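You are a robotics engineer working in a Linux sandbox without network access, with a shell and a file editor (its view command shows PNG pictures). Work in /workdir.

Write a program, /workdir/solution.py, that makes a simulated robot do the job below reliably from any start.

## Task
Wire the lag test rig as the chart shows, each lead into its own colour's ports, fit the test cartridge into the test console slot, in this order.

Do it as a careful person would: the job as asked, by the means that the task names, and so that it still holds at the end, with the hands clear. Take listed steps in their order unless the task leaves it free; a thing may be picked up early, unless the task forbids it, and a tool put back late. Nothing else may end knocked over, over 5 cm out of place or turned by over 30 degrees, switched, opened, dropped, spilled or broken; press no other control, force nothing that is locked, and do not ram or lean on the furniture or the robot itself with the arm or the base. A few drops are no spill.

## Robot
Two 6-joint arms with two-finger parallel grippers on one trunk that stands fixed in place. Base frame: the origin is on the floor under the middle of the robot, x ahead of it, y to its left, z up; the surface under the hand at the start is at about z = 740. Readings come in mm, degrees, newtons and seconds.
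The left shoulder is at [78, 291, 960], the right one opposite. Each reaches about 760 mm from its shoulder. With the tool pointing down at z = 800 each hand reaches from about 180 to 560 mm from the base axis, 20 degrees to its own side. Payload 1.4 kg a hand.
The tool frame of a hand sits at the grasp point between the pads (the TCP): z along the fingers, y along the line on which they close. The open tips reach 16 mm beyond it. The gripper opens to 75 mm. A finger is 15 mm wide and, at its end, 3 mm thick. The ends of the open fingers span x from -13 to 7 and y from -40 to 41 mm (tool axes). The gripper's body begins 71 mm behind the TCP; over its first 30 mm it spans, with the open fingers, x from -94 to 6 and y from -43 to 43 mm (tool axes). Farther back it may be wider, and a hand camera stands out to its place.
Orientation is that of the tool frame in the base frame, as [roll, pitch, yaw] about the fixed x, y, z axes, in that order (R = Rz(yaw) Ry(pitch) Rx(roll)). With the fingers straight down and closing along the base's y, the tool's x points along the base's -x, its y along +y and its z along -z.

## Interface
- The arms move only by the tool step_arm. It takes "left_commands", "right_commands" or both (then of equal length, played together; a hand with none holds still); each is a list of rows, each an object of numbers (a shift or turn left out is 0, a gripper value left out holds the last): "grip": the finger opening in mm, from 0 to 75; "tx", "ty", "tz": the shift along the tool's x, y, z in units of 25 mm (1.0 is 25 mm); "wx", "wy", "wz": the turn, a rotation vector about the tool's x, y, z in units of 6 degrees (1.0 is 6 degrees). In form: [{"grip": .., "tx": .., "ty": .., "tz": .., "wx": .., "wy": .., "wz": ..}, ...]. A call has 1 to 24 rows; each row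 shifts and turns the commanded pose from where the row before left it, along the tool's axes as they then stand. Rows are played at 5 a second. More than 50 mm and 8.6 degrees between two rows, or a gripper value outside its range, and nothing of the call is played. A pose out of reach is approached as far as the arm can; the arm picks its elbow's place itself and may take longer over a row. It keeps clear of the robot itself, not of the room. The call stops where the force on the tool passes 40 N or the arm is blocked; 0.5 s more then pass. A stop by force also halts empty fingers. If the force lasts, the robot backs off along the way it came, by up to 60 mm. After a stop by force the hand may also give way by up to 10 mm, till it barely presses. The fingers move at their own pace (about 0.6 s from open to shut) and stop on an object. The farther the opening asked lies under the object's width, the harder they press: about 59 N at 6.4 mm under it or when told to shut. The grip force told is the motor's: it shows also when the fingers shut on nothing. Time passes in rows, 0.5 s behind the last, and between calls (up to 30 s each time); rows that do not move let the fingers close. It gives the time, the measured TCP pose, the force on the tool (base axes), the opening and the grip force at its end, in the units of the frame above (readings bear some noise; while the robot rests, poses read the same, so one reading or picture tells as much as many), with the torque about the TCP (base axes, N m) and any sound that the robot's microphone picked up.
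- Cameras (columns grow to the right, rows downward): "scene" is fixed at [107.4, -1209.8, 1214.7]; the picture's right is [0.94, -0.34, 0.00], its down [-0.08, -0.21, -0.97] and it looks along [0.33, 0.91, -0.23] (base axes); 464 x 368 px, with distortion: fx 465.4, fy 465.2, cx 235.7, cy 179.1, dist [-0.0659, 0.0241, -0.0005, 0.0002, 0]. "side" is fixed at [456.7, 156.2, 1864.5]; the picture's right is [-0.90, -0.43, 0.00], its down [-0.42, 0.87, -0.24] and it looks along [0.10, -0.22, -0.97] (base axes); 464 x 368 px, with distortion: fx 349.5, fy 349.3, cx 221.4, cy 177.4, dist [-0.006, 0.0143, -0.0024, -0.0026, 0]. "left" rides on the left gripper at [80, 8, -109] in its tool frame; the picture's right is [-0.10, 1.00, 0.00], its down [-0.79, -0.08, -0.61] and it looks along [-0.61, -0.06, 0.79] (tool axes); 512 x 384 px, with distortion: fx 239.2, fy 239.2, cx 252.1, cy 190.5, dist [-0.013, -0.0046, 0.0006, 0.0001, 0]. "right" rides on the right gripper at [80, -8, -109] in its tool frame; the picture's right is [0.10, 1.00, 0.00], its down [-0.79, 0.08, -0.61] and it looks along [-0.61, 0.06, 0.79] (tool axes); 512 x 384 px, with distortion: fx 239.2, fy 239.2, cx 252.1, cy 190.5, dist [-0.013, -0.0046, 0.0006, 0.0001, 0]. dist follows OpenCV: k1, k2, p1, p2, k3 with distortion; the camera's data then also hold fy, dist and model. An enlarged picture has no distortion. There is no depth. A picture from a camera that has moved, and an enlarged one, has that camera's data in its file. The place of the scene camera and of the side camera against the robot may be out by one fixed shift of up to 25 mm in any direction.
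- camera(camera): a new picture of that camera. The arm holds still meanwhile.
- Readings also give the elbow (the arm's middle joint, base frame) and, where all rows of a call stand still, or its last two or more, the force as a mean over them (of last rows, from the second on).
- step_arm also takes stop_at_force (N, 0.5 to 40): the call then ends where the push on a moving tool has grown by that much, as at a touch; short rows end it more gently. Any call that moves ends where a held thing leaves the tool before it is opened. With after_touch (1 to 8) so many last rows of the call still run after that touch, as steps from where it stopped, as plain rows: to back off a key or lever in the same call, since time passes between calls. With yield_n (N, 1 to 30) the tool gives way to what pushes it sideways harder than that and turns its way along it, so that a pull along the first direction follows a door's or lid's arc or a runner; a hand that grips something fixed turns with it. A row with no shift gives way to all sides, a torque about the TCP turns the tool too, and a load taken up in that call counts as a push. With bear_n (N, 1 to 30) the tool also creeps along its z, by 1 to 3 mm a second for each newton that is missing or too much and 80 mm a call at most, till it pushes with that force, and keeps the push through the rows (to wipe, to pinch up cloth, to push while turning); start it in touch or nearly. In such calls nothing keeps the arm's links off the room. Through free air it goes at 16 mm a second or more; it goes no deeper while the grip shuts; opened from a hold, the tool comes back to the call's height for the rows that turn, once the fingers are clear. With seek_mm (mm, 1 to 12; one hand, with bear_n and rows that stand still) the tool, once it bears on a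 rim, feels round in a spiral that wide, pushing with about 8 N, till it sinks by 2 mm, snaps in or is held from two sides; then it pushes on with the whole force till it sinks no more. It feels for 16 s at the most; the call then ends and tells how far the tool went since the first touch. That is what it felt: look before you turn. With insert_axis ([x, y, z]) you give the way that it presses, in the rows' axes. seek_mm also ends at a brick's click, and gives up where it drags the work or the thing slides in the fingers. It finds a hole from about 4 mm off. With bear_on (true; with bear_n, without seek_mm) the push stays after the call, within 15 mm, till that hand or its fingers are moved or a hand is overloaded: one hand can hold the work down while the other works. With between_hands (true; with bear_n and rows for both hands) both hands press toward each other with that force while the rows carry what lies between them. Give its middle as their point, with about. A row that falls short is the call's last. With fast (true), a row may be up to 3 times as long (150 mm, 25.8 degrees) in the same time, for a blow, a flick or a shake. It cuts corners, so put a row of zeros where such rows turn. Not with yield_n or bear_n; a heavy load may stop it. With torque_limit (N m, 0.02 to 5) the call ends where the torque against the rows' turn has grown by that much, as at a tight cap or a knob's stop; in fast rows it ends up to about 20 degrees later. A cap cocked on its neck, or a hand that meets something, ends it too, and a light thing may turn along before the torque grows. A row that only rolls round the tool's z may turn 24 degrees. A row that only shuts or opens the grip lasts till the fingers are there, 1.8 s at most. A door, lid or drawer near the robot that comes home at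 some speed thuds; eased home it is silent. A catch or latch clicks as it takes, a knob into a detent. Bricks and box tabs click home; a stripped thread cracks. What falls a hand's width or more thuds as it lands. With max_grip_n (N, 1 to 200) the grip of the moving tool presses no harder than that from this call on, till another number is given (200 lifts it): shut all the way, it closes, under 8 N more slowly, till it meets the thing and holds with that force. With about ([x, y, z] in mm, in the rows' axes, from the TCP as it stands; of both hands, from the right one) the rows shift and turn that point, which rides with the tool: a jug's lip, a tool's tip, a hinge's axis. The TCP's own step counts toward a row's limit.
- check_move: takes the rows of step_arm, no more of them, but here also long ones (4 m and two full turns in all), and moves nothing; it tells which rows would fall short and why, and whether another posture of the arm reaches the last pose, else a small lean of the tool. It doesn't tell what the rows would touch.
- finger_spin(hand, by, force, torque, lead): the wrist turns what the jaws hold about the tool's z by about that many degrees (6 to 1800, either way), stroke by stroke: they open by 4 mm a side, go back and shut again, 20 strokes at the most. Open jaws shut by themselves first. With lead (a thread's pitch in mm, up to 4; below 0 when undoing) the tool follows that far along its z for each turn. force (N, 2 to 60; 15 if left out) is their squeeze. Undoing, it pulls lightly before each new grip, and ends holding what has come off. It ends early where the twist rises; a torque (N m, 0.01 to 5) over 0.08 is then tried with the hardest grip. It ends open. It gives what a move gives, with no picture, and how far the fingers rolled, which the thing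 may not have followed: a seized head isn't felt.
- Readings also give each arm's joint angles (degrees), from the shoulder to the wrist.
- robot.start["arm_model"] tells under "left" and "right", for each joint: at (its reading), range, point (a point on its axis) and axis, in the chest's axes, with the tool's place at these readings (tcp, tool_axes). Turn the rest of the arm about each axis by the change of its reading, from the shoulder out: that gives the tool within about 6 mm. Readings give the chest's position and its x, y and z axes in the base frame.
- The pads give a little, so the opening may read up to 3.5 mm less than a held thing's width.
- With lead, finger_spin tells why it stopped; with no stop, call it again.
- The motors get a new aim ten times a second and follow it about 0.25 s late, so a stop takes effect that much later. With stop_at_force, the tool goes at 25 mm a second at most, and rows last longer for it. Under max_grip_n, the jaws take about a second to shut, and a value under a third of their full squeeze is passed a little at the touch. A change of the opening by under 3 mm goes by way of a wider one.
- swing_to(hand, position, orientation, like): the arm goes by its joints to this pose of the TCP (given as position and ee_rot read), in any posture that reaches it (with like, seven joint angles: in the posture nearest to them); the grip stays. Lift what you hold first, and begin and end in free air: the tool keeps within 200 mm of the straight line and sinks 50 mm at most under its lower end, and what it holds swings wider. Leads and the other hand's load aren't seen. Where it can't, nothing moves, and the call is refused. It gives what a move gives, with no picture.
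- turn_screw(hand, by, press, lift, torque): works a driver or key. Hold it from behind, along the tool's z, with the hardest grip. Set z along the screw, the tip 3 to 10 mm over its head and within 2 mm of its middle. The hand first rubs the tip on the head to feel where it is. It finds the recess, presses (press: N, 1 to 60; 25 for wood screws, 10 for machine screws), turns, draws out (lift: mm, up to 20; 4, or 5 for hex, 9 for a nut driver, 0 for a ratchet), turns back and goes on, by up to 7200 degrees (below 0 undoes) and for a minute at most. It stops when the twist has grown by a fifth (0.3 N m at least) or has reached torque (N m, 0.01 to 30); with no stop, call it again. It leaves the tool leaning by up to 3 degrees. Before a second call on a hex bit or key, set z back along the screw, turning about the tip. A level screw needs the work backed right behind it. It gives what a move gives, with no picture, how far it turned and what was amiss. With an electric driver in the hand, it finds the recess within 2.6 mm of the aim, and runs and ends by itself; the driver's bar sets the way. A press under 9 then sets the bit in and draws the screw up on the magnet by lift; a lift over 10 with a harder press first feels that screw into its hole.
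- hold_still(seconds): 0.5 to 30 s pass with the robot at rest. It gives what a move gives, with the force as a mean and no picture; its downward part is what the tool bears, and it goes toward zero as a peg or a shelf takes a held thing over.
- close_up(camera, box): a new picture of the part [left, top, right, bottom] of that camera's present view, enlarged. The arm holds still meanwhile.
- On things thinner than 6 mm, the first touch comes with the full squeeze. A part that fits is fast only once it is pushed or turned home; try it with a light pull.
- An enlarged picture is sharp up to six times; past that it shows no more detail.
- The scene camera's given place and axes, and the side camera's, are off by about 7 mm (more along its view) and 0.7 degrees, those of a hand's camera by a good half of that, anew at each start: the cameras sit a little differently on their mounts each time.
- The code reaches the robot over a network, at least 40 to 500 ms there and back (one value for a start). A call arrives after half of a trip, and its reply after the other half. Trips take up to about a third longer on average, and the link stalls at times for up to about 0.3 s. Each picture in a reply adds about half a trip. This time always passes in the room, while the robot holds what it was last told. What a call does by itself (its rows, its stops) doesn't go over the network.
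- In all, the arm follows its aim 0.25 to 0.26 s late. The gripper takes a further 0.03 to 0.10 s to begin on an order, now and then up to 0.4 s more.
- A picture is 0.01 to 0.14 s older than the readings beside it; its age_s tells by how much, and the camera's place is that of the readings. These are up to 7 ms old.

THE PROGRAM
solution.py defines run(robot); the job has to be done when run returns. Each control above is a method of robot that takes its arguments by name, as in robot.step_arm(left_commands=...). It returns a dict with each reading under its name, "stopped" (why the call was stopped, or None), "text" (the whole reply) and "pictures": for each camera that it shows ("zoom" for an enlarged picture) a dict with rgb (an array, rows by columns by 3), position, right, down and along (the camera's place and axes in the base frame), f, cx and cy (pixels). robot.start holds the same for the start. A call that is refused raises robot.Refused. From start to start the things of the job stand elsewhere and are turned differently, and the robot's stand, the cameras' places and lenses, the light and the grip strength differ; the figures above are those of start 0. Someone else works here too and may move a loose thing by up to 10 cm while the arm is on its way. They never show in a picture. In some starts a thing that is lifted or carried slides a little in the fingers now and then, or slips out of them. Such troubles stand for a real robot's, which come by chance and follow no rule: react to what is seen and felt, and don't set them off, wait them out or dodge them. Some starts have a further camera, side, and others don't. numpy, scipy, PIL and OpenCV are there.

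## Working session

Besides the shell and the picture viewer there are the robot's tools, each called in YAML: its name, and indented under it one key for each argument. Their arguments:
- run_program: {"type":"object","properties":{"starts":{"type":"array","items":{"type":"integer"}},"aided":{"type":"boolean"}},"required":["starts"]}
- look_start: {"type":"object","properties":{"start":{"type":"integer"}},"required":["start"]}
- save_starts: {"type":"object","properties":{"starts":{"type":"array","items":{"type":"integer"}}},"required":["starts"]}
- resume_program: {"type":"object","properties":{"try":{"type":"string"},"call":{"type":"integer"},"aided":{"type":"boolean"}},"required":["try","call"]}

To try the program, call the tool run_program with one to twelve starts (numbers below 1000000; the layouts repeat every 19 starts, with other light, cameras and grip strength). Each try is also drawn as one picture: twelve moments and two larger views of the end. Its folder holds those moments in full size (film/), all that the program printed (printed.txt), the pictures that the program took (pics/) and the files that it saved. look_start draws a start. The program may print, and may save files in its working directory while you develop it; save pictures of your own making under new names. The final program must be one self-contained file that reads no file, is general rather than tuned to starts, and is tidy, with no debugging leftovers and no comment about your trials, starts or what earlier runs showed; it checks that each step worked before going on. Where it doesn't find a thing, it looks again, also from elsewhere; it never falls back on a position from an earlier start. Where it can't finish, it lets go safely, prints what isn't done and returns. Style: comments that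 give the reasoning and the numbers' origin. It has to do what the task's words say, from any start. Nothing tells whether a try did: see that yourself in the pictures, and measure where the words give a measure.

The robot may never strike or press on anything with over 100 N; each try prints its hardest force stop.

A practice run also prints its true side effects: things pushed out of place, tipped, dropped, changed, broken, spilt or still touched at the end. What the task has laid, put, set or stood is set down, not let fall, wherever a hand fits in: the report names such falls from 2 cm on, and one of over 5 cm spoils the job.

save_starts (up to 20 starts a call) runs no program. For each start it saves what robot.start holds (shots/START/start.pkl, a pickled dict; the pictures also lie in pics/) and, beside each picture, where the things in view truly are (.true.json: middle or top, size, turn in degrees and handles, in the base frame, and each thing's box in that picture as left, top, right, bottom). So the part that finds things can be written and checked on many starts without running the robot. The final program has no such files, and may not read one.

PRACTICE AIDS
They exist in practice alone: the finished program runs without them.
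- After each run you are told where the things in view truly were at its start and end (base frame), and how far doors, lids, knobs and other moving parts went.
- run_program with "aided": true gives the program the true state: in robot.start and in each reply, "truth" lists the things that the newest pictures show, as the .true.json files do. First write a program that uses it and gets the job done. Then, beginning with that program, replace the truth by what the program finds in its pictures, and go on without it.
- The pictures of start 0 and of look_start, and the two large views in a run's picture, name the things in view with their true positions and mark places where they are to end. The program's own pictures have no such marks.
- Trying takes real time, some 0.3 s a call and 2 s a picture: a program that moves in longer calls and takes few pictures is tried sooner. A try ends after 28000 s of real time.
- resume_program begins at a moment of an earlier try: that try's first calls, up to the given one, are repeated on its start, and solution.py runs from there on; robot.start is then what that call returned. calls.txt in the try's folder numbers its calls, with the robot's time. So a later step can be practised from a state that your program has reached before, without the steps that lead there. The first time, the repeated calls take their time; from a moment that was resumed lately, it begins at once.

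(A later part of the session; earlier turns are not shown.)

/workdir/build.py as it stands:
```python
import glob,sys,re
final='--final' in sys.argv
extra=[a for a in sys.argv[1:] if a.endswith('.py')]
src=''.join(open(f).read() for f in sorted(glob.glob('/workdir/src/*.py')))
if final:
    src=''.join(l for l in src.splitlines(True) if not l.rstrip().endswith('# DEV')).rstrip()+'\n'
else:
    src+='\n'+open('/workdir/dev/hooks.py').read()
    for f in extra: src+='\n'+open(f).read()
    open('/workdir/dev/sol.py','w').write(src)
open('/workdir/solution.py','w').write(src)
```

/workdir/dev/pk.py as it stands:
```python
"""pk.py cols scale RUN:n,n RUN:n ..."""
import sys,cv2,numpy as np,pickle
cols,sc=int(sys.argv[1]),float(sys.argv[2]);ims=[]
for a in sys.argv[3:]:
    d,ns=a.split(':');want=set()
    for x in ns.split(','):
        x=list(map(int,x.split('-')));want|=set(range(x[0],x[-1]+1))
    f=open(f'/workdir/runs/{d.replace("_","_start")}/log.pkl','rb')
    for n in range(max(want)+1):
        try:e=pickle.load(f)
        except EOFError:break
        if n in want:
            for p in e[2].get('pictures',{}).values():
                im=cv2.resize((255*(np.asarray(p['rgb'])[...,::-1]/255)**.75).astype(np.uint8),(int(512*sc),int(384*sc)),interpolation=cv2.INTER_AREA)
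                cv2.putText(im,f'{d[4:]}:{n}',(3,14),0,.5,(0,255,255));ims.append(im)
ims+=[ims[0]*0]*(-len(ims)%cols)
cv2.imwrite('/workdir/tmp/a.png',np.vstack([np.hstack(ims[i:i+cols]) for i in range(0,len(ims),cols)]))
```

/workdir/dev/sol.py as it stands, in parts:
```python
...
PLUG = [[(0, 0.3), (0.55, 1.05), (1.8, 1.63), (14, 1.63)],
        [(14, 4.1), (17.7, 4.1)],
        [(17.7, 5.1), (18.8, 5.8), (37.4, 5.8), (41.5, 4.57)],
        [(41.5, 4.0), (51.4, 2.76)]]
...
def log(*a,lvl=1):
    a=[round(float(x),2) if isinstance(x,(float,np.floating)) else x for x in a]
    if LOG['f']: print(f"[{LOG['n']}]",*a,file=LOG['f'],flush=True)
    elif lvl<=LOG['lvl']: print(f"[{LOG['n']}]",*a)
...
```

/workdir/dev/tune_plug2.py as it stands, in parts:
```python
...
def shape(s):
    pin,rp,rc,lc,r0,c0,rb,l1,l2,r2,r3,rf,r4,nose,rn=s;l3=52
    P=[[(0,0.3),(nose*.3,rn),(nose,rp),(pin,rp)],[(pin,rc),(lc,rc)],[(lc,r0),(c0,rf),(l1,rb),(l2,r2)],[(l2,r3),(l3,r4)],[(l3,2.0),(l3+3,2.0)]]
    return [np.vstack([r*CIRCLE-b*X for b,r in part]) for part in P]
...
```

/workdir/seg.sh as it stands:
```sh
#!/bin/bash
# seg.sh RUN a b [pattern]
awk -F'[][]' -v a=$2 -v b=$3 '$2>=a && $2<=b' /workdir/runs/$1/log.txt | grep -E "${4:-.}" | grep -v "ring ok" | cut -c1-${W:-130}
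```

```bash
cd /workdir && W=150 ./seg.sh 019_start24 0 200 "PLUG|hover|short|down|pressed|closed|lift|FAIL|anew"; n=$(grep pressed runs/019_start24/log.txt | sed -E 's/\[([0-9]+)\].*/\1/' | awk '{printf "%d,",$1+1}'); python3 dev/pk.py 4 0.55 019_24:${n%,}
```

```text
[6] PLUG blue left [ -76.57 -214.81    6.96] [-14.06  -0.73] cost 1.71 False 90 13.0 None
[9] hover [-0.41  0.18  1.34] 0.15 0.93 138
[11] short [0.55 0.88 3.11]
[12] down [0.64 0.1  3.17]
[13] pressed [0.57 0.19 2.39]
[15] closed 1.9
[15] lift [0. 0. 0.] 65.7
[17] after lift 1.9
[17] lay anew [-120.   -214.81    5.8 ] -0.0
[27] PLUG blue left [-118.79 -267.08    8.25] [-23.54   1.36] cost 1.47 False 70 13.0 None
[30] hover [-0.06  0.63  1.08] 0.12 0.94 108
[32] down [-0.12  0.07  1.77]
[33] pressed [-0.56 -0.35  1.03]
[35] closed 1.7
[35] lift [0. 0. 0.] 33.27
[37] after lift 1.7
[37] lay anew [ -80.   -253.08    5.8 ] -0.0
[47] PLUG yellow left [ -74.17 -158.71    6.87] [-8.56 -0.73] cost 1.83 False 100 13.0 None
[50] hover [ 0.49 -0.54  0.48] -0.21 0.94 98
[51] short [ 1.38 -0.61  3.06]
[52] down [ 1.26 -1.12  2.97]
[53] pressed [ 1.11 -0.77  2.25]
[55] closed 2.2
[55] lift [0. 0. 0.] 64.2
[57] after lift 2.2
[57] lay anew [-120.   -165.71    5.8 ] -0.0
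[67] PLUG white left [-75.14  34.82   6.77] [24.26 -0.71] cost 1.59 False 80 13.0 None
[70] hover [0.54 0.59 0.59] 0.37 0.88 49
[73] down [ 1.57 -0.71  2.48]
[74] pressed [1.27 1.18 1.77]
[76] closed 2.2
[76] lift [0. 0. 0.] 29.28
[78] after lift 2.2
[78] lay anew [-120.      6.82    5.8 ] 24.26
[88] PLUG green left [ -67.93 -343.74    7.47] [12.46 -3.44] cost 4.71 False 90 13.0 None
[91] hover [ 0.14 -0.17  1.13] -0.02 0.92 128
[93] down [ 1.02 -0.61  2.93]
[94] closed 2.8
[94] lift [0. 0. 0.] 65.38
[96] after lift 2.0
[96] lay anew [ -80.   -336.74    5.8 ] 0.0
[107] PLUG red left [ -51.8  -378.35    6.51] [-13.31  -2.02] cost 1.4 False 60 13.0 None
[111] hover [ 0.46 -0.29  0.92] -0.18 0.93 85
[114] down [ 0.94 -0.09  1.39]
[115] pressed [ 0.89 -0.35  0.94]
[117] closed 4.3
[117] lift [0. 0. 0.] 44.47
[119] after lift 4.3
[119] lay anew [-120.   -273.35    5.8 ] -0.0
[130] PLUG purple right [-118.28 -548.05    8.35] [-4.42 -1.25] cost 1.71 False 90 13.0 None
[133] hover [-1.66  1.12  0.6 ] -0.06 0.91 118
[136] short [1.07 1.37 3.85]
[137] down [1.1  1.33 3.5 ]
[138] pressed [1.04 1.34 2.58]
[140] closed 2.2
[140] lift [0. 0. 0.] 62.44
[142] after lift 2.0
[142] lay anew [-110.   -548.05    5.8 ] -0.0
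[152] PLUG black right [ -56.82 -637.02    6.67] [30.57 -2.11] cost 1.83 False 100 13.0 None
[155] hover [ 1.01  1.5  -1.37] 0.32 0.68 133
[157] down [ 1.41 -0.01  2.23]
[158] pressed [0.72 1.03 1.02]
[160] closed 2.2
[160] lift [0. 0. 0.] 68.7
[162] after lift 2.2
[162] lay anew [ -80.   -665.02    5.8 ] 0.0
```

View /workdir/tmp/a.png

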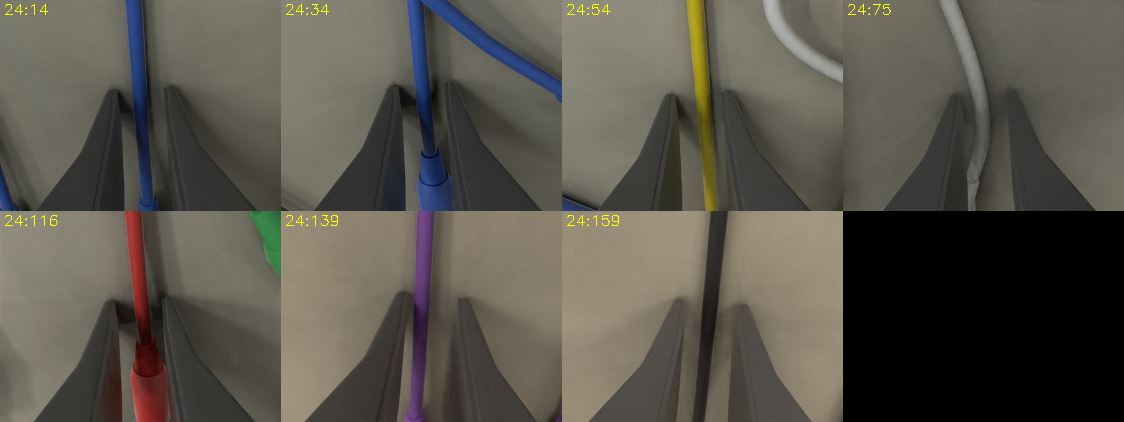

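```bash
cd /workdir && python3 dev/pk.py 4 0.55 019_24:17,23,37,43,57,63,142,162
```

```text
(no output)
```

View /workdir/tmp/a.png

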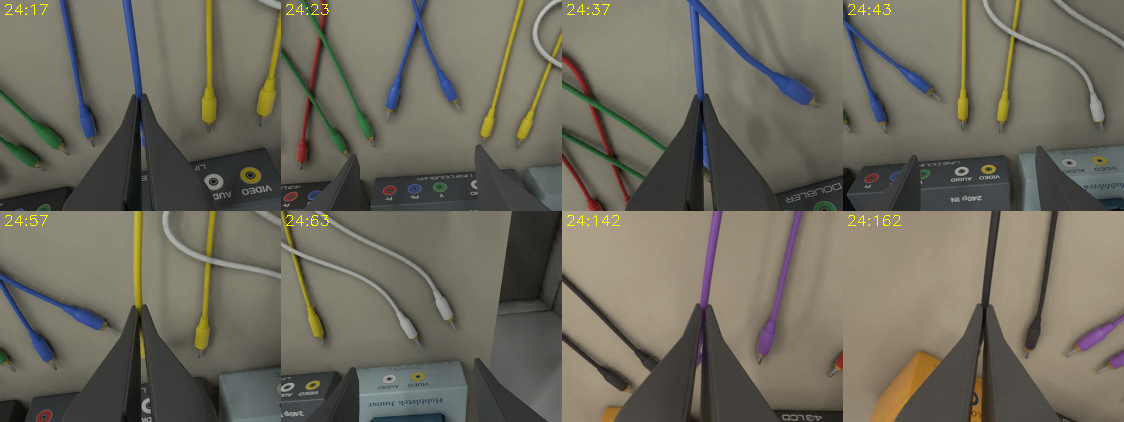

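```bash
cd /workdir && python3 build.py && cat > sm.sh <<'E'
#!/bin/bash
# sm.sh RUN : one summary per start
for d in /workdir/runs/$1_start*; do f=$d/log.txt
echo "$(basename $d) calls $(tail -1 $f | cut -d' ' -f1) picks $(grep -c PLUG $f) anew $(grep -c 'lay anew' $f) miss $(grep -c MISS $f) stop $(grep -c STOP $f) mindepth $(grep CHECK $f | tail -14 | awk '{print $4}' | sort -n | head -1) | $(grep FAILED $f | sed -E 's/FAILED (next_plug )?//; s/the //g; s/fingers have //; s/, or on more than it//; s/another lead has come up with plug/SNAG/; s/no longer shows where it lay/GONE/' | cut -c1-50 | tr '\n' ' ' | cut -c1-${W:-400})"; done
E
chmod +x sm.sh
```

```text
(no output)
```

run_program:
  starts: [23,27,29,30,33,35,37,44,39,38,22,28]

```text
start 23: the program ran to its end; ended at 844 s after 568 calls; force stops 0; side effects: none; picture: runs/020_start23/film.png
truly, at the start (base frame, mm): yellow lead middle [345.0, 174.0, 743.0]; yellow plug middle [454.0, 208.0, 746.0], turned -85.0 degrees; yellow plug middle [458.0, 162.0, 746.0], turned -85.0 degrees; white lead middle [364.0, 293.0, 743.0]; white plug middle [480.0, 304.0, 746.0], turned -102.0 degrees; white plug middle [471.0, 259.0, 746.0], turned -102.0 degrees; green lead middle [355.0, -45.0, 744.0]; green plug middle [465.0, 8.0, 746.0], turned -69.0 degrees; green plug middle [463.0, -45.0, 746.0], turned -75.0 degrees; blue lead middle [367.0, 60.0, 743.0]; blue plug middle [464.0, 120.0, 746.0], turned -69.0 degrees; blue plug middle [480.0, 77.0, 746.0], turned -69.0 degrees; red lead middle [303.0, -114.0, 743.0]; red plug middle [396.0, -47.0, 746.0], turned -71.0 degrees; red plug middle [419.0, -99.0, 746.0], turned -69.0 degrees; black lead middle [403.0, -374.0, 743.0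]
truly, at the end (base frame, mm): yellow lead middle [441.0, 264.0, 757.0]; yellow plug middle [548.0, 338.0, 770.0], turned -89.0 degrees; yellow plug middle [548.0, 203.0, 770.0], turned -90.0 degrees; white lead middle [441.0, 245.0, 755.0]; white plug middle [548.0, 302.0, 770.0], turned -90.0 degrees; white plug middle [548.0, 169.0, 770.0], turned -90.0 degrees; green lead middle [442.0, 39.0, 755.0]; green plug middle [548.0, 119.0, 770.0], turned -90.0 degrees; green plug middle [548.0, -19.0, 770.0], turned -90.0 degrees; blue lead middle [441.0, 23.0, 757.0]; blue plug middle [548.0, 85.0, 770.0], turned -90.0 degrees; blue plug middle [547.0, -53.0, 770.0], turned -91.0 degrees; red lead middle [440.0, -17.0, 757.0]; red plug middle [547.0, 51.0, 770.0], turned -90.0 degrees; red plug middle [548.0, -87.0, 770.0], turned -90.0 degrees; black lead middle [440.0, -199.0, 756.0]
All leads are wired and the cartridge is fitted.

start 27: the program ran to its end; ended at 1671 s after 893 calls; force stops 0; side effects: none; picture: runs/020_start27/film.png
truly, at the start (base frame, mm): yellow lead middle [370.0, 193.0, 743.0]; yellow plug middle [481.0, 219.0, 746.0], turned -88.0 degrees; yellow plug middle [482.0, 173.0, 746.0], turned -88.0 degrees; white lead middle [339.0, 310.0, 743.0]; white plug middle [447.0, 355.0, 746.0], turned -91.0 degrees; white plug middle [446.0, 309.0, 746.0], turned -91.0 degrees; green lead middle [330.0, 32.0, 743.0]; green plug middle [443.0, 19.0, 746.0], turned -108.0 degrees; green plug middle [429.0, -25.0, 746.0], turned -108.0 degrees; blue lead middle [384.0, 120.0, 743.0]; blue plug middle [497.0, 135.0, 746.0], turned -94.0 degrees; blue plug middle [494.0, 89.0, 746.0], turned -94.0 degrees; red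 lead middle [393.0, -138.0, 743.0]; red plug middle [479.0, -68.0, 746.0], turned -69.0 degrees; red plug middle [511.0, -116.0, 746.0], turned -66.0 degrees; black lead middle [399.0, -250.0, 743.0]
truly, at the end (base frame, mm): yellow lead middle [442.0, 258.0, 755.0]; yellow plug middle [548.0, 338.0, 770.0], turned -90.0 degrees; yellow plug middle [547.0, 203.0, 770.0], turned -90.0 degrees; white lead middle [441.0, 242.0, 756.0]; white plug middle [548.0, 302.0, 770.0], turned -90.0 degrees; white plug middle [548.0, 169.0, 770.0], turned -90.0 degrees; green lead middle [447.0, 39.0, 755.0]; green plug middle [548.0, 119.0, 770.0], turned -90.0 degrees; green plug middle [548.0, -19.0, 770.0], turned -90.0 degrees; blue lead middle [441.0, 16.0, 756.0]; blue plug middle [548.0, 85.0, 770.0], turned -90.0 degrees; blue plug middle [548.0, -53.0, 770.0], turned -90.0 degrees; red lead middle [441.0, -18.0, 756.0]; red plug middle [548.0, 51.0, 770.0], turned -90.0 degrees; red plug middle [548.0, -87.0, 770.0], turned -90.0 degrees; black lead middle [441.0, -219.0, 759.0]
next_plug: the fingers have shut beside the purple lead, or on more than it
next_plug: the fingers have shut beside the blue lead, or on more than it
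next_plug: the fingers have shut beside the blue lead, or on more than it
next_plug: the fingers have shut beside the blue lead, or on more than it
next_plug: the fingers have shut beside the blue lead, or on more than it
next_plug: the fingers have shut beside the blue lead, or on more than it
next_plug: the fingers have shut beside the blue lead, or on more than it
All leads are wired and the cartridge is fitted.

start 29: the program ran to its end; ended at 960 s after 527 calls; force stops 0; side effects: none; picture: runs/020_start29/film.png
truly, at the start (base frame, mm): yellow lead middle [392.0, 116.0, 743.0]; yellow plug middle [495.0, 166.0, 746.0], turned -76.0 degrees; yellow plug middle [507.0, 121.0, 746.0], turned -76.0 degrees; white lead middle [373.0, 225.0, 743.0]; white plug middle [484.0, 253.0, 746.0], turned -88.0 degrees; white plug middle [486.0, 207.0, 746.0], turned -88.0 degrees; green lead middle [332.0, -35.0, 743.0]; green plug middle [444.0, -9.0, 746.0], turned -88.0 degrees; green plug middle [445.0, -55.0, 746.0], turned -88.0 degrees; blue lead middle [274.0, 151.0, 743.0]; blue plug middle [386.0, 177.0, 746.0], turned -88.0 degrees; blue plug middle [387.0, 130.0, 746.0], turned -90.0 degrees; red lead middle [359.0, -168.0, 743.0]; red plug middle [467.0, -129.0, 746.0], turned -82.0 degrees; red plug middle [474.0, -174.0, 746.0], turned -82.0 degrees; black lead middle [395.0, -426.0, 743.0]
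truly, at the end (base frame, mm): yellow lead middle [442.0, 209.0, 758.0]; yellow plug middle [548.0, 288.0, 770.0], turned -90.0 degrees; yellow plug middle [548.0, 153.0, 770.0], turned -89.0 degrees; white lead middle [441.0, 192.0, 756.0]; white plug middle [548.0, 252.0, 770.0], turned -90.0 degrees; white plug middle [548.0, 119.0, 770.0], turned -90.0 degrees; green lead middle [441.0, -1.0, 755.0]; green plug middle [548.0, 69.0, 770.0], turned -90.0 degrees; green plug middle [548.0, -69.0, 770.0], turned -90.0 degrees; blue lead middle [478.0, -55.0, 765.0]; blue plug middle [548.0, 35.0, 770.0], turned -89.0 degrees; blue plug middle [547.0, -103.0, 770.0], turned -91.0 degrees; red lead middle [441.0, -67.0, 756.0]; red plug middle [548.0, 1.0, 770.0], turned -90.0 degrees; red plug middle [548.0, -137.0, 770.0], turned -90.0 degrees; black lead middle [439.0, -257.0, 756.0]
All leads are wired and the cartridge is fitted.

start 30: the program ran to its end; ended at 977 s after 658 calls; force stops 0; side effects: none; picture: runs/020_start30/film.png
truly, at the start (base frame, mm): yellow lead middle [315.0, 249.0, 743.0]; yellow plug middle [426.0, 278.0, 746.0], turned -87.0 degrees; yellow plug middle [429.0, 232.0, 746.0], turned -87.0 degrees; white lead middle [400.0, 300.0, 743.0]; white plug middle [496.0, 306.0, 746.0], turned -74.0 degrees; white plug middle [508.0, 261.0, 746.0], turned -74.0 degrees; green lead middle [274.0, 85.0, 743.0]; green plug middle [388.0, 90.0, 746.0], turned -99.0 degrees; green plug middle [381.0, 44.0, 746.0], turned -99.0 degrees; blue lead middle [344.0, 152.0, 743.0]; blue plug middle [457.0, 175.0, 746.0], turned -90.0 degrees; blue plug middle [456.0, 129.0, 746.0], turned -90.0 degrees; red lead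 middle [383.0, -97.0, 743.0]; red plug middle [477.0, -32.0, 746.0], turned -67.0 degrees; red plug middle [495.0, -74.0, 746.0], turned -67.0 degrees; black lead middle [359.0, -290.0, 743.0]
truly, at the end (base frame, mm): yellow lead middle [441.0, 322.0, 756.0]; yellow plug middle [548.0, 388.0, 770.0], turned -90.0 degrees; yellow plug middle [548.0, 253.0, 770.0], turned -90.0 degrees; white lead middle [450.0, 310.0, 756.0]; white plug middle [548.0, 352.0, 770.0], turned -90.0 degrees; white plug middle [548.0, 219.0, 770.0], turned -90.0 degrees; green lead middle [443.0, 90.0, 755.0]; green plug middle [548.0, 169.0, 770.0], turned -89.0 degrees; green plug middle [548.0, 31.0, 770.0], turned -90.0 degrees; blue lead middle [441.0, 72.0, 757.0]; blue plug middle [548.0, 135.0, 770.0], turned -90.0 degrees; blue plug middle [548.0, -3.0, 770.0], turned -90.0 degrees; red lead middle [441.0, 30.0, 755.0]; red plug middle [548.0, 101.0, 770.0], turned -89.0 degrees; red plug middle [548.0, -37.0, 770.0], turned -90.0 degrees; black lead middle [439.0, -160.0, 755.0]
next_plug: the fingers have shut beside the blue lead, or on more than it
All leads are wired and the cartridge is fitted.

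start 33: the program ran to its end; ended at 1308 s after 644 calls; force stops 0; side effects: none; picture: runs/020_start33/film.png
truly, at the start (base frame, mm): yellow lead middle [326.0, 186.0, 743.0]; yellow plug middle [440.0, 195.0, 746.0], turned -97.0 degrees; yellow plug middle [434.0, 149.0, 746.0], turned -97.0 degrees; white lead middle [404.0, 306.0, 743.0]; white plug middle [507.0, 355.0, 746.0], turned -76.0 degrees; white plug middle [518.0, 310.0, 746.0], turned -76.0 degrees; green lead middle [320.0, 7.0, 743.0]; green plug middle [429.0, -3.0, 746.0], turned -105.0 degrees; green plug middle [430.0, -26.0, 746.0], turned -99.0 degrees; blue lead middle [378.0, 66.0, 743.0]; blue plug middle [489.0, 100.0, 746.0], turned -84.0 degrees; blue plug middle [491.0, 55.0, 746.0], turned -87.0 degrees; red lead middle [281.0, -121.0, 743.0]; red plug middle [385.0, -75.0, 746.0], turned -76.0 degrees; red plug middle [396.0, -120.0, 746.0], turned -77.0 degrees; black lead middle [404.0, -324.0, 743.0]
truly, at the end (base frame, mm): yellow lead middle [441.0, 265.0, 757.0]; yellow plug middle [548.0, 338.0, 770.0], turned -90.0 degrees; yellow plug middle [548.0, 203.0, 770.0], turned -89.0 degrees; white lead middle [442.0, 248.0, 755.0]; white plug middle [548.0, 302.0, 770.0], turned -90.0 degrees; white plug middle [548.0, 169.0, 770.0], turned -90.0 degrees; green lead middle [441.0, 41.0, 757.0]; green plug middle [548.0, 119.0, 770.0], turned -90.0 degrees; green plug middle [548.0, -19.0, 770.0], turned -90.0 degrees; blue lead middle [444.0, 24.0, 757.0]; blue plug middle [548.0, 85.0, 770.0], turned -90.0 degrees; blue plug middle [548.0, -53.0, 770.0], turned -91.0 degrees; red lead middle [441.0, -16.0, 758.0]; red plug middle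 [548.0, 51.0, 770.0], turned -90.0 degrees; red plug middle [548.0, -87.0, 770.0], turned -90.0 degrees; black lead middle [441.0, -220.0, 756.0]
All leads are wired and the cartridge is fitted.

start 35: the program ran to its end; ended at 1391 s after 870 calls; force stops 0; side effects: none; picture: runs/020_start35/film.png
truly, at the start (base frame, mm): yellow lead middle [341.0, 240.0, 743.0]; yellow plug middle [450.0, 276.0, 746.0], turned -83.0 degrees; yellow plug middle [455.0, 230.0, 746.0], turned -83.0 degrees; white lead middle [307.0, 316.0, 743.0]; white plug middle [414.0, 356.0, 746.0], turned -81.0 degrees; white plug middle [421.0, 310.0, 746.0], turned -81.0 degrees; green lead middle [256.0, 15.0, 743.0]; green plug middle [358.0, 67.0, 746.0], turned -74.0 degrees; green plug middle [371.0, 20.0, 746.0], turned -76.0 degrees; blue lead middle [330.0, 167.0, 743.0]; blue plug middle [443.0, 183.0, 746.0], turned -93.0 degrees; blue plug middle [441.0, 137.0, 746.0], turned -93.0 degrees; red lead middle [346.0, 71.0, 743.0]; red plug middle [459.0, 55.0, 746.0], turned -110.0 degrees; red plug middle [444.0, 12.0, 746.0], turned -110.0 degrees; black lead middle [281.0, -234.0, 743.0]
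truly, at the end (base frame, mm): yellow lead middle [392.0, 309.0, 757.0]; yellow plug middle [498.0, 388.0, 770.0], turned -90.0 degrees; yellow plug middle [498.0, 253.0, 770.0], turned -90.0 degrees; white lead middle [391.0, 292.0, 756.0]; white plug middle [498.0, 352.0, 770.0], turned -90.0 degrees; white plug middle [498.0, 219.0, 770.0], turned -90.0 degrees; green lead middle [350.0, 29.0, 752.0]; green plug middle [364.0, 39.0, 746.0], turned -163.0 degrees; green plug middle [498.0, 31.0, 770.0], turned -89.0 degrees; blue lead middle [395.0, 68.0, 759.0]; blue plug middle [498.0, 135.0, 770.0], turned -90.0 degrees; blue plug middle [498.0, -3.0, 770.0], turned -90.0 degrees; red lead middle [396.0, 48.0, 756.0]; red plug middle [498.0, 101.0, 770.0], turned -90.0 degrees; red plug middle [498.0, -37.0, 770.0], turned -90.0 degrees; black lead middle [390.0, -169.0, 757.0]
next_plug: the white plug no longer shows where it lay
next_plug: the fingers have shut beside the green lead, or on more than it
next_plug: the fingers have shut beside the green lead, or on more than it
next_plug: the fingers have shut beside the green lead, or on more than it
next_plug: no loose green plug is to be seen
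next_plug: no loose green plug is to be seen
next_plug: no loose green plug is to be seen
Not done: the green plug in port 5 from the left; the cartridge in its slot

start 37: the program ran to its end; ended at 1115 s after 735 calls; force stops 0; side effects: none; picture: runs/020_start37/film.png
truly, at the start (base frame, mm): yellow lead middle [394.0, 154.0, 743.0]; yellow plug middle [500.0, 197.0, 746.0], turned -79.0 degrees; yellow plug middle [508.0, 152.0, 746.0], turned -79.0 degrees; white lead middle [383.0, 333.0, 743.0]; white plug middle [500.0, 323.0, 746.0], turned -124.0 degrees; white plug middle [474.0, 286.0, 746.0], turned -124.0 degrees; green lead middle [357.0, -3.0, 744.0]; green plug middle [466.0, 8.0, 746.0], turned -97.0 degrees; green plug middle [472.0, -34.0, 746.0], turned -96.0 degrees; blue lead middle [361.0, 52.0, 744.0]; blue plug middle [474.0, 100.0, 746.0], turned -75.0 degrees; blue plug middle [463.0, 62.0, 746.0], turned -66.0 degrees; red lead middle [314.0, -128.0, 743.0]; red plug middle [415.0, -75.0, 746.0], turned -74.0 degrees; red plug middle [428.0, -119.0, 746.0], turned -74.0 degrees; black lead middle [387.0, -323.0, 743.0]
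truly, at the end (base frame, mm): yellow lead middle [453.0, 266.0, 757.0]; yellow plug middle [548.0, 203.0, 770.0], turned -90.0 degrees; yellow plug middle [548.0, 338.0, 770.0], turned -90.0 degrees; white lead middle [442.0, 225.0, 756.0]; white plug middle [548.0, 302.0, 770.0], turned -90.0 degrees; white plug middle [548.0, 169.0, 770.0], turned -90.0 degrees; green lead middle [441.0, 53.0, 755.0]; green plug middle [548.0, 119.0, 770.0], turned -89.0 degrees; green plug middle [548.0, -19.0, 770.0], turned -91.0 degrees; blue lead middle [441.0, 14.0, 757.0]; blue plug middle [548.0, 85.0, 770.0], turned -90.0 degrees; blue plug middle [548.0, -53.0, 770.0], turned -90.0 degrees; red lead middle [441.0, -16.0, 756.0]; red plug middle [548.0, 51.0, 770.0], turned -90.0 degrees; red plug middle [548.0, -87.0, 770.0], turned -91.0 degrees; black lead middle [439.0, -204.0, 756.0]
next_plug: another lead has come up with the plug
next_plug: the purple plug no longer shows where it lay
next_plug: the fingers have shut beside the purple lead, or on more than it
All leads are wired and the cartridge is fitted.

start 44: the program ran to its end; ended at 972 s after 619 calls; force stops 0; side effects: none; picture: runs/020_start44/film.png
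truly, at the start (base frame, mm): yellow lead middle [351.0, 206.0, 744.0]; yellow plug middle [463.0, 223.0, 746.0], turned -92.0 degrees; yellow plug middle [463.0, 179.0, 746.0], turned -93.0 degrees; white lead middle [359.0, 258.0, 744.0]; white plug middle [468.0, 305.0, 746.0], turned -73.0 degrees; white plug middle [466.0, 266.0, 746.0], turned -70.0 degrees; green lead middle [321.0, 39.0, 743.0]; green plug middle [434.0, 25.0, 746.0], turned -109.0 degrees; green plug middle [420.0, -19.0, 746.0], turned -109.0 degrees; blue lead middle [406.0, 110.0, 743.0]; blue plug middle [518.0, 134.0, 746.0], turned -90.0 degrees; blue plug middle [518.0, 88.0, 746.0], turned -90.0 degrees; red lead middle [276.0, -112.0, 743.0]; red plug middle [387.0, -82.0, 746.0], turned -86.0 degrees; red plug middle [390.0, -127.0, 746.0], turned -86.0 degrees; black lead middle [293.0, -331.0, 743.0]
truly, at the end (base frame, mm): yellow lead middle [467.0, 228.0, 760.0]; yellow plug middle [548.0, 338.0, 770.0], turned -89.0 degrees; yellow plug middle [548.0, 203.0, 770.0], turned -90.0 degrees; white lead middle [449.0, 239.0, 757.0]; white plug middle [548.0, 302.0, 770.0], turned -91.0 degrees; white plug middle [548.0, 169.0, 770.0], turned -91.0 degrees; green lead middle [441.0, 45.0, 756.0]; green plug middle [548.0, 119.0, 770.0], turned -89.0 degrees; green plug middle [548.0, -19.0, 770.0], turned -90.0 degrees; blue lead middle [442.0, 28.0, 755.0]; blue plug middle [548.0, 85.0, 770.0], turned -90.0 degrees; blue plug middle [548.0, -53.0, 770.0], turned -91.0 degrees; red lead middle [441.0, -17.0, 757.0]; red plug middle [548.0, 51.0, 770.0], turned -90.0 degrees; red plug middle [548.0, -87.0, 770.0], turned -89.0 degrees; black lead middle [439.0, -210.0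, 756.0]
next_plug: the fingers have shut beside the white lead, or on more than it
next_plug: the fingers have shut beside the red lead, or on more than it
All leads are wired and the cartridge is fitted.

start 39: the program ran to its end; ended at 1100 s after 593 calls; force stops 0; side effects: none; picture: runs/020_start39/film.png
truly, at the start (base frame, mm): yellow lead middle [363.0, 225.0, 743.0]; yellow plug middle [478.0, 224.0, 746.0], turned -102.0 degrees; yellow plug middle [468.0, 179.0, 746.0], turned -102.0 degrees; white lead middle [385.0, 330.0, 743.0]; white plug middle [482.0, 387.0, 746.0], turned -70.0 degrees; white plug middle [498.0, 344.0, 746.0], turned -70.0 degrees; green lead middle [308.0, 5.0, 745.0]; green plug middle [421.0, 25.0, 746.0], turned -84.0 degrees; green plug middle [418.0, -16.0, 746.0], turned -95.0 degrees; blue lead middle [390.0, 22.0, 744.0]; blue plug middle [488.0, 79.0, 746.0], turned -72.0 degrees; blue plug middle [505.0, 36.0, 746.0], turned -73.0 degrees; red lead middle [272.0, -57.0, 743.0]; red plug middle [384.0, -74.0, 746.0], turned -107.0 degrees; red plug middle [371.0, -115.0, 746.0], turned -110.0 degrees; black lead middle [252.0, -216.0, 743.0]
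truly, at the end (base frame, mm): yellow lead middle [440.0, 267.0, 757.0]; yellow plug middle [547.0, 338.0, 770.0], turned -89.0 degrees; yellow plug middle [548.0, 203.0, 770.0], turned -90.0 degrees; white lead middle [443.0, 250.0, 755.0]; white plug middle [548.0, 302.0, 770.0], turned -90.0 degrees; white plug middle [548.0, 169.0, 770.0], turned -90.0 degrees; green lead middle [441.0, 51.0, 757.0]; green plug middle [548.0, 119.0, 770.0], turned -90.0 degrees; green plug middle [548.0, -19.0, 770.0], turned -90.0 degrees; blue lead middle [441.0, 12.0, 756.0]; blue plug middle [548.0, 85.0, 770.0], turned -90.0 degrees; blue plug middle [548.0, -53.0, 770.0], turned -90.0 degrees; red lead middle [441.0, -16.0, 758.0]; red plug middle [548.0, 51.0, 770.0], turned -90.0 degrees; red plug middle [548.0, -87.0, 770.0], turned -90.0 degrees; black lead middle [439.0, -204.0, 757.0]
next_plug: the fingers have shut beside the red lead, or on more than it
All leads are wired and the cartridge is fitted.

start 38: the program ran to its end; ended at 910 s after 569 calls; force stops 0; side effects: none; picture: runs/020_start38/film.png
truly, at the start (base frame, mm): yellow lead middle [377.0, 153.0, 743.0]; yellow plug middle [491.0, 167.0, 746.0], turned -95.0 degrees; yellow plug middle [487.0, 121.0, 746.0], turned -95.0 degrees; white lead middle [371.0, 224.0, 743.0]; white plug middle [483.0, 251.0, 746.0], turned -88.0 degrees; white plug middle [484.0, 205.0, 746.0], turned -88.0 degrees; green lead middle [341.0, -64.0, 743.0]; green plug middle [452.0, -37.0, 746.0], turned -88.0 degrees; green plug middle [453.0, -83.0, 746.0], turned -88.0 degrees; blue lead middle [329.0, 40.0, 743.0]; blue plug middle [443.0, 50.0, 746.0], turned -96.0 degrees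; blue plug middle [437.0, 5.0, 746.0], turned -96.0 degrees; red lead middle [289.0, -178.0, 743.0]; red plug middle [397.0, -139.0, 746.0], turned -82.0 degrees; red plug middle [403.0, -185.0, 746.0], turned -82.0 degrees; black lead middle [360.0, -364.0, 743.0]
truly, at the end (base frame, mm): yellow lead middle [442.0, 207.0, 758.0]; yellow plug middle [548.0, 288.0, 770.0], turned -90.0 degrees; yellow plug middle [548.0, 153.0, 770.0], turned -90.0 degrees; white lead middle [441.0, 190.0, 756.0]; white plug middle [548.0, 252.0, 770.0], turned -90.0 degrees; white plug middle [548.0, 119.0, 770.0], turned -90.0 degrees; green lead middle [442.0, -12.0, 755.0]; green plug middle [548.0, 69.0, 770.0], turned -89.0 degrees; green plug middle [548.0, -69.0, 770.0], turned -90.0 degrees; blue lead middle [441.0, -28.0, 757.0]; blue plug middle [548.0, 35.0, 770.0], turned -90.0 degrees; blue plug middle [548.0, -103.0, 770.0], turned -91.0 degrees; red lead middle [441.0, -67.0, 757.0]; red plug middle [548.0, 1.0, 770.0], turned -90.0 degrees; red plug middle [548.0, -137.0, 770.0], turned -90.0 degrees; black lead middle [439.0, -260.0, 756.0]
next_plug: the fingers have shut beside the red lead, or on more than it
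fit: the cartridge does not show between the fingers
All leads are wired and the cartridge is fitted.

start 22: the program ran to its end; ended at 1025 s after 672 calls; force stops 0; side effects: none; picture: runs/020_start22/film.png
truly, at the start (base frame, mm): yellow lead middle [322.0, 145.0, 743.0]; yellow plug middle [418.0, 207.0, 746.0], turned -69.0 degrees; yellow plug middle [435.0, 164.0, 746.0], turned -69.0 degrees; white lead middle [349.0, 359.0, 743.0]; white plug middle [455.0, 316.0, 746.0], turned -124.0 degrees; white plug middle [429.0, 278.0, 746.0], turned -124.0 degrees; green lead middle [350.0, -4.0, 744.0]; green plug middle [461.0, 12.0, 746.0], turned -89.0 degrees; green plug middle [463.0, -32.0, 746.0], turned -94.0 degrees; blue lead middle [398.0, 37.0, 743.0]; blue plug middle [496.0, 97.0, 746.0], turned -70.0 degrees; blue plug middle [511.0, 52.0, 746.0], turned -71.0 degrees; red lead middle [391.0, -86.0, 743.0]; red plug middle [503.0, -64.0, 746.0], turned -91.0 degrees; red plug middle [502.0, -110.0, 746.0], turned -91.0 degrees; black lead middle [386.0, -292.0, 743.0]
truly, at the end (base frame, mm): yellow lead middle [441.0, 262.0, 757.0]; yellow plug middle [547.0, 338.0, 770.0], turned -90.0 degrees; yellow plug middle [548.0, 203.0, 770.0], turned -90.0 degrees; white lead middle [442.0, 247.0, 755.0]; white plug middle [548.0, 302.0, 770.0], turned -90.0 degrees; white plug middle [548.0, 169.0, 770.0], turned -90.0 degrees; green lead middle [441.0, 39.0, 761.0]; green plug middle [548.0, 119.0, 770.0], turned -89.0 degrees; green plug middle [548.0, -19.0, 770.0], turned -89.0 degrees; blue lead middle [443.0, 21.0, 758.0]; blue plug middle [548.0, 85.0, 770.0], turned -90.0 degrees; blue plug middle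 [548.0, -53.0, 770.0], turned -91.0 degrees; red lead middle [441.0, -19.0, 755.0]; red plug middle [548.0, 51.0, 770.0], turned -90.0 degrees; red plug middle [548.0, -87.0, 770.0], turned -91.0 degrees; black lead middle [441.0, -220.0, 755.0]
next_plug: the fingers have shut beside the red lead, or on more than it
fit: the cartridge is not to be seen
fit: the cartridge is not to be seen
fit: the cartridge is not to be seen
fit: the cartridge is not to be seen
fit: the cartridge is not to be seen
Not done: the cartridge in its slot

start 28: the program ran to its end; ended at 1044 s after 679 calls; force stops 0; side effects: none; picture: runs/020_start28/film.png
truly, at the start (base frame, mm): yellow lead middle [347.0, 239.0, 743.0]; yellow plug middle [456.0, 204.0, 746.0], turned -120.0 degrees; yellow plug middle [433.0, 164.0, 746.0], turned -120.0 degrees; white lead middle [395.0, 294.0, 743.0]; white plug middle [509.0, 299.0, 746.0], turned -99.0 degrees; white plug middle [502.0, 253.0, 746.0], turned -99.0 degrees; green lead middle [325.0, -26.0, 744.0]; green plug middle [429.0, 28.0, 746.0], turned -71.0 degrees; green plug middle [435.0, -15.0, 746.0], turned -75.0 degrees; blue lead middle [393.0, 135.0, 743.0]; blue plug middle [507.0, 136.0, 746.0], turned -101.0 degrees; blue plug middle [498.0, 91.0, 746.0], turned -101.0 degrees; red lead middle [388.0, -63.0, 743.0]; red plug middle [503.0, -59.0, 746.0], turned -95.0 degrees; red plug middle [495.0, -104.0, 746.0], turned -101.0 degrees; black lead middle [302.0, -328.0, 743.0]
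truly, at the end (base frame, mm): yellow lead middle [441.0, 261.0, 756.0]; yellow plug middle [547.0, 338.0, 770.0], turned -90.0 degrees; yellow plug middle [548.0, 203.0, 770.0], turned -90.0 degrees; white lead middle [442.0, 246.0, 756.0]; white plug middle [548.0, 302.0, 770.0], turned -90.0 degrees; white plug middle [548.0, 169.0, 770.0], turned -90.0 degrees; green lead middle [441.0, 53.0, 756.0]; green plug middle [548.0, 119.0, 770.0], turned -90.0 degrees; green plug middle [548.0, -19.0, 770.0], turned -89.0 degrees; blue lead middle [440.0, 16.0, 757.0]; blue plug middle [548.0, 85.0, 770.0], turned -90.0 degrees; blue plug middle [547.0, -53.0, 770.0], turned -90.0 degrees; red lead middle [442.0, -18.0, 756.0]; red plug middle [548.0, 51.0, 770.0], turned -90.0 degrees; red plug middle [548.0, -87.0, 770.0], turned -90.0 degrees; black lead middle [440.0, -217.0, 757.0]
next_plug: the fingers have shut beside the green lead, or on more than it
next_plug: the fingers have shut beside the green lead, or on more than it
next_plug: the fingers have shut beside the green lead, or on more than it
next_plug: another lead has come up with the plug
All leads are wired and the cartridge is fitted.
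```

```bash
cd /workdir; W=200 ./sm.sh 020; grep -E "cartridge|standing|aside|stood|took|carried" runs/020_start22/log.txt | cut -c1-130 | head -24; echo; grep -E "cartridge|standing|aside|stood|took|carried|enter|seat" runs/020_start38/log.txt | cut -c1-130 | tail -14
```

```text
020_start22 calls [672] picks 18 anew 3 miss 3 stop 0 mindepth 13.03 | [357] shut beside red lead [606] fit cartridge is not to be seen [622] fit cartridge is not to be seen [638] fit cartridge is not to be seen [654] fit cartridge is not to be seen [670] fit cartridge i
020_start23 calls [568] picks 14 anew 0 miss 6 stop 0 mindepth 12.83 | 
020_start27 calls [893] picks 27 anew 6 miss 1 stop 1 mindepth 12.86 | [310] shut beside purple lead [519] shut beside blue lead [545] shut beside blue lead [572] shut beside blue lead [600] shut beside blue lead [627] shut beside blue lead [652] shut beside blue lead 
020_start28 calls [679] picks 20 anew 2 miss 3 stop 0 mindepth 12.9 | [469] shut beside green lead [494] shut beside green lead [510] shut beside green lead [563] SNAG 
020_start29 calls [527] picks 14 anew 0 miss 5 stop 0 mindepth 13.01 | 
020_start30 calls [658] picks 18 anew 3 miss 1 stop 0 mindepth 12.98 | [523] shut beside blue lead 
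020_start33 calls [644] picks 19 anew 5 miss 3 stop 2 mindepth 12.88 | 
020_start35 calls [870] picks 22 anew 5 miss 1 stop 4 mindepth None | [448] white plug GONE [506] shut beside green lead [585] shut beside green lead [612] shut beside green lead [694] no loose green plug is to be seen [767] no loose green plug is to be seen [840] no lo
020_start37 calls [735] picks 22 anew 5 miss 1 stop 0 mindepth 13.05 | [490] SNAG [574] purple plug GONE [598] shut beside purple lead 
020_start38 calls [569] picks 16 anew 1 miss 0 stop 0 mindepth 12.51 | [460] shut beside red lead [539] fit cartridge does not show between fingers 
020_start39 calls [593] picks 16 anew 1 miss 2 stop 0 mindepth 13.39 | [333] shut beside red lead 
020_start44 calls [619] picks 19 anew 3 miss 1 stop 0 mindepth 13.54 | [327] shut beside white lead [521] shut beside red lead 
[44] aside -264.0 -54.0 40.0
[46] cartridge [-152.11   49.94    0.11] -22.58 0.93 0.99
[49] standing [ 1.14 -1.51 -0.01  0.9 ] 0.82
[52] took 15.0 [-0.16  0.   -0.79 -0.   -0.02  0.  ]
[54] carried [-0.12 -0.24 -1.8  -0.32  0.04  0.13] 0.68 [0.28 0.18 0.65 0.14 0.25 0.26]
[56] carried [-0.26 -0.02 -1.4  -0.13  0.05  0.27] 0.94 [0.33 0.14 0.84 0.14 0.24 0.17]
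[57] stood [ 0.98 -0.9   1.26]
[60] standing [-1.05 -0.04 -0.29  0.76] 0.83
[594] standing [-3.54  2.6  -0.11 -0.32] 0.29
[596] cartridge [-268.27 -128.2     0.01] -167.63 0.26 0.0
[598] cartridge [-278.38 -114.84    0.01] -169.88 0.22 0.35
[600] cartridge [-273.32 -106.48   -0.  ] -175.24 0.01 0.51
[602] cartridge [-271.5  -125.36    0.04] -165.66 0.26 0.0
[604] cartridge [-269.79 -116.32   -0.  ] 169.84 0.24 0.0
[606] FAILED fit the cartridge is not to be seen
[610] standing [-2.7   2.84 -0.18 -0.26] 0.33
[612] cartridge [-267.   -132.72    0.  ] 166.48 0.17 0.19
[614] cartridge [-279.94 -115.34    0.  ] 169.77 0.19 0.0
[616] cartridge [-273.17 -107.57    0.05] -178.52 0.03 0.63
[618] cartridge [-271.6  -125.43    0.03] -165.8 0.3 0.0
[620] cartridge [-269.59 -116.22    0.  ] 169.89 0.24 0.0
[622] FAILED fit the cartridge is not to be seen
[626] standing [-2.52  2.58 -0.11 -0.27] 0.34
[628] cartridge [-265.71 -132.65   -0.  ] 171.48 0.15 0.0

[52] took 15.0 [ 0.03 -0.   -0.81 -0.    0.07  0.  ]
[54] carried [-0.3   0.37 -1.33  0.04  0.06 -0.09] 0.82 [0.33 0.17 0.87 0.16 0.25 0.21]
[56] carried [-0.29  0.35 -1.49  0.13 -0.   -0.14] 0.83 [0.33 0.17 0.89 0.16 0.25 0.21]
[57] stood [ 0.05 -0.34  0.55]
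[60] standing [ 1.04 -0.33 -0.35 -0.09] 0.91
[534] standing [0.34 0.04 0.14 0.15] 0.91
[537] took 15.0 [ 0.56  0.   -1.17 -0.    0.18 -0.  ]
[539] carried [-0.66 -0.18 -0.97  0.02  0.22  0.04] 0.45 [0.33 0.2  0.84 0.19 0.26 0.25]
[539] FAILED fit the cartridge does not show between the fingers
[541] enter 13.5
[544] carried [-0.99 -0.01 -0.65  0.23  0.16  0.15] 0.89 [0.31 0.15 0.8  0.14 0.23 0.16]
[553] carried [-1.35  0.   -0.55  0.23  0.15  0.16] 0.86 [0.3  0.16 0.8  0.14 0.27 0.15]
[560] seat [-0.22  0.68  0.89  0.03  0.33 -0.18] 0.84 [0.29 0.15 0.14 0.18 0.32 0.35]
[568] seat [-0.92  1.12 -0.42  0.    0.3  -0.15] 0.85 [0.27 0.15 0.14 0.18 0.3  0.33]
```

View /workdir/runs/020_start22/film.png

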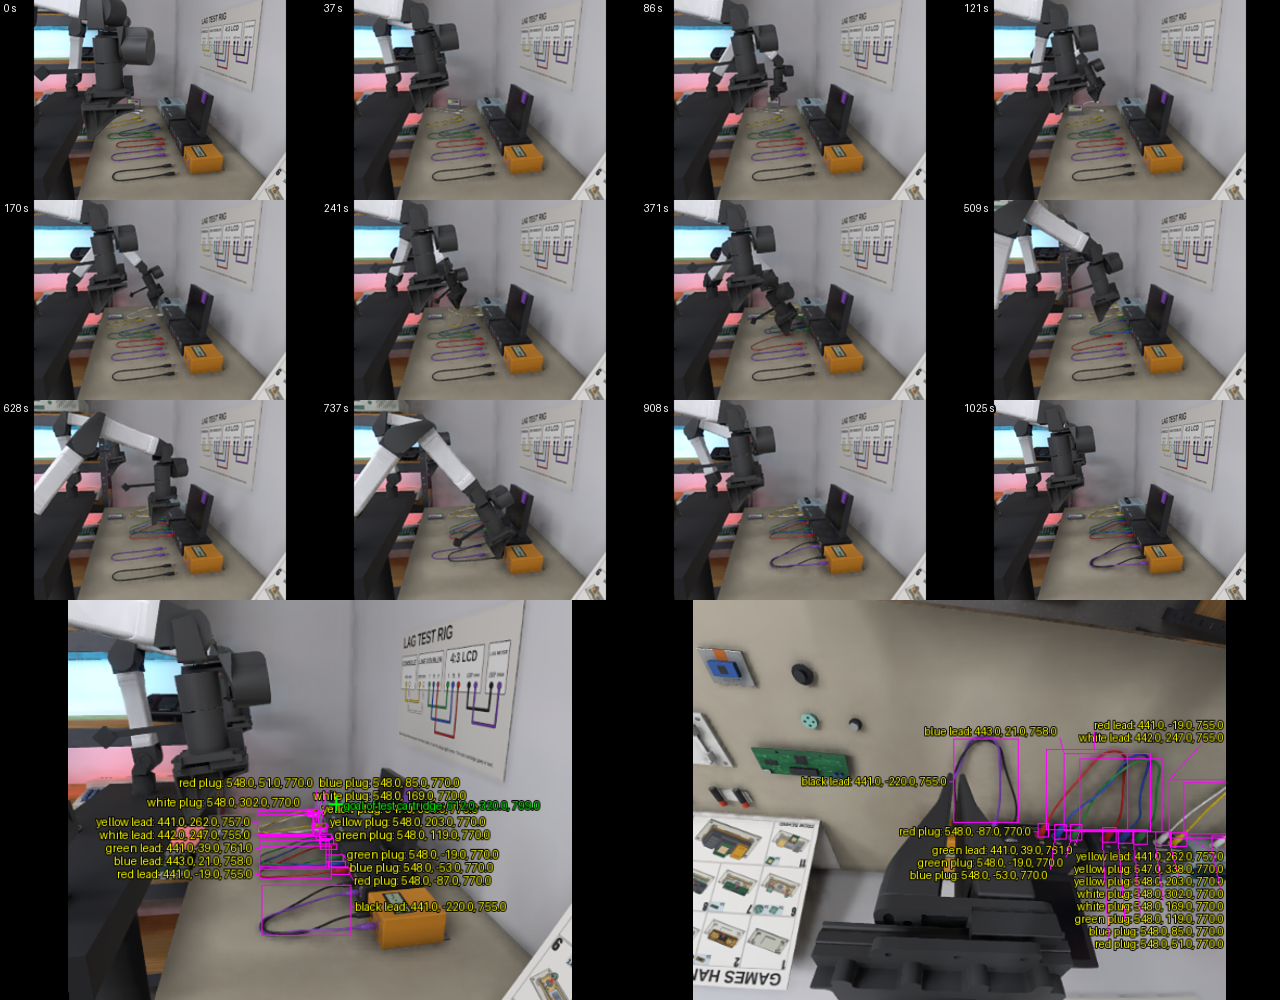

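```bash
cd /workdir && W=130 ./seg.sh 020_start22 60 200 "ORDER|PLUG|lift|anew|SOUND"; python3 dev/pk.py 4 0.55 020_22:44,60,62-66,596,598; ls runs/020_start22/film; python3 - <<'E'
import cv2,glob,numpy as np
fs=sorted(glob.glob('/workdir/runs/020_start22/film/*'))[1:9]
ims=[cv2.imread(f) for f in fs];print(ims[0].shape)
h,w=ims[0].shape[:2]
ims=[cv2.resize(i[int(h*.42):int(h*.72),int(w*.2):int(w*.6)],(281,170)) for i in ims]
a=cv2.imread('/workdir/tmp/a.png');cv2.imwrite('/workdir/tmp/a.png',np.vstack([a,np.hstack(ims[:4]),np.hstack(ims[4:])]))
E
```

```text
[60] ORDER ('white', 'yellow', 'green', 'blue', 'red', 'black', 'purple') [2, 2, 2, 2, 2, 2, 2]
[66] PLUG white left [-135.05  -57.36    8.31] [-32.8   -1.37] cost 0.42 True 31 19.6 8.0
[77] lift [0. 0. 0.] 70.69
[88] SOUND heard snap
[97] PLUG white left [-88.81 -27.16   6.94] [43.16 -1.05] cost 0.0 True 31 19.6 None
[103] lift [0. 0. 0.] 29.06
[114] SOUND heard snap
[123] PLUG yellow left [-129.56 -175.41    7.49] [21.66 -1.19] cost 0.0 True 31 19.6 None
[129] lift [-3.36 -7.79  0.  ] 44.51
[141] SOUND heard snap
[150] PLUG yellow left [-133.35  -93.25    7.77] [41.67 -1.68] cost 0.0 True 31 19.6 None
[157] lift [0. 0. 0.] 43.73
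[169] SOUND heard snap
[178] PLUG green left [-104.7  -325.99    8.12] [ 1.61 -3.53] cost 0.0 True 31 19.6 None
[185] lift [0. 0. 0.] 27.88
[200] SOUND heard snap
00_0s.png
01_37s.png
02_86s.png
03_121s.png
04_170s.png
05_241s.png
06_371s.png
07_509s.png
08_628s.png
09_737s.png
10_908s.png
11_1025s.png
(400, 640, 3)
```

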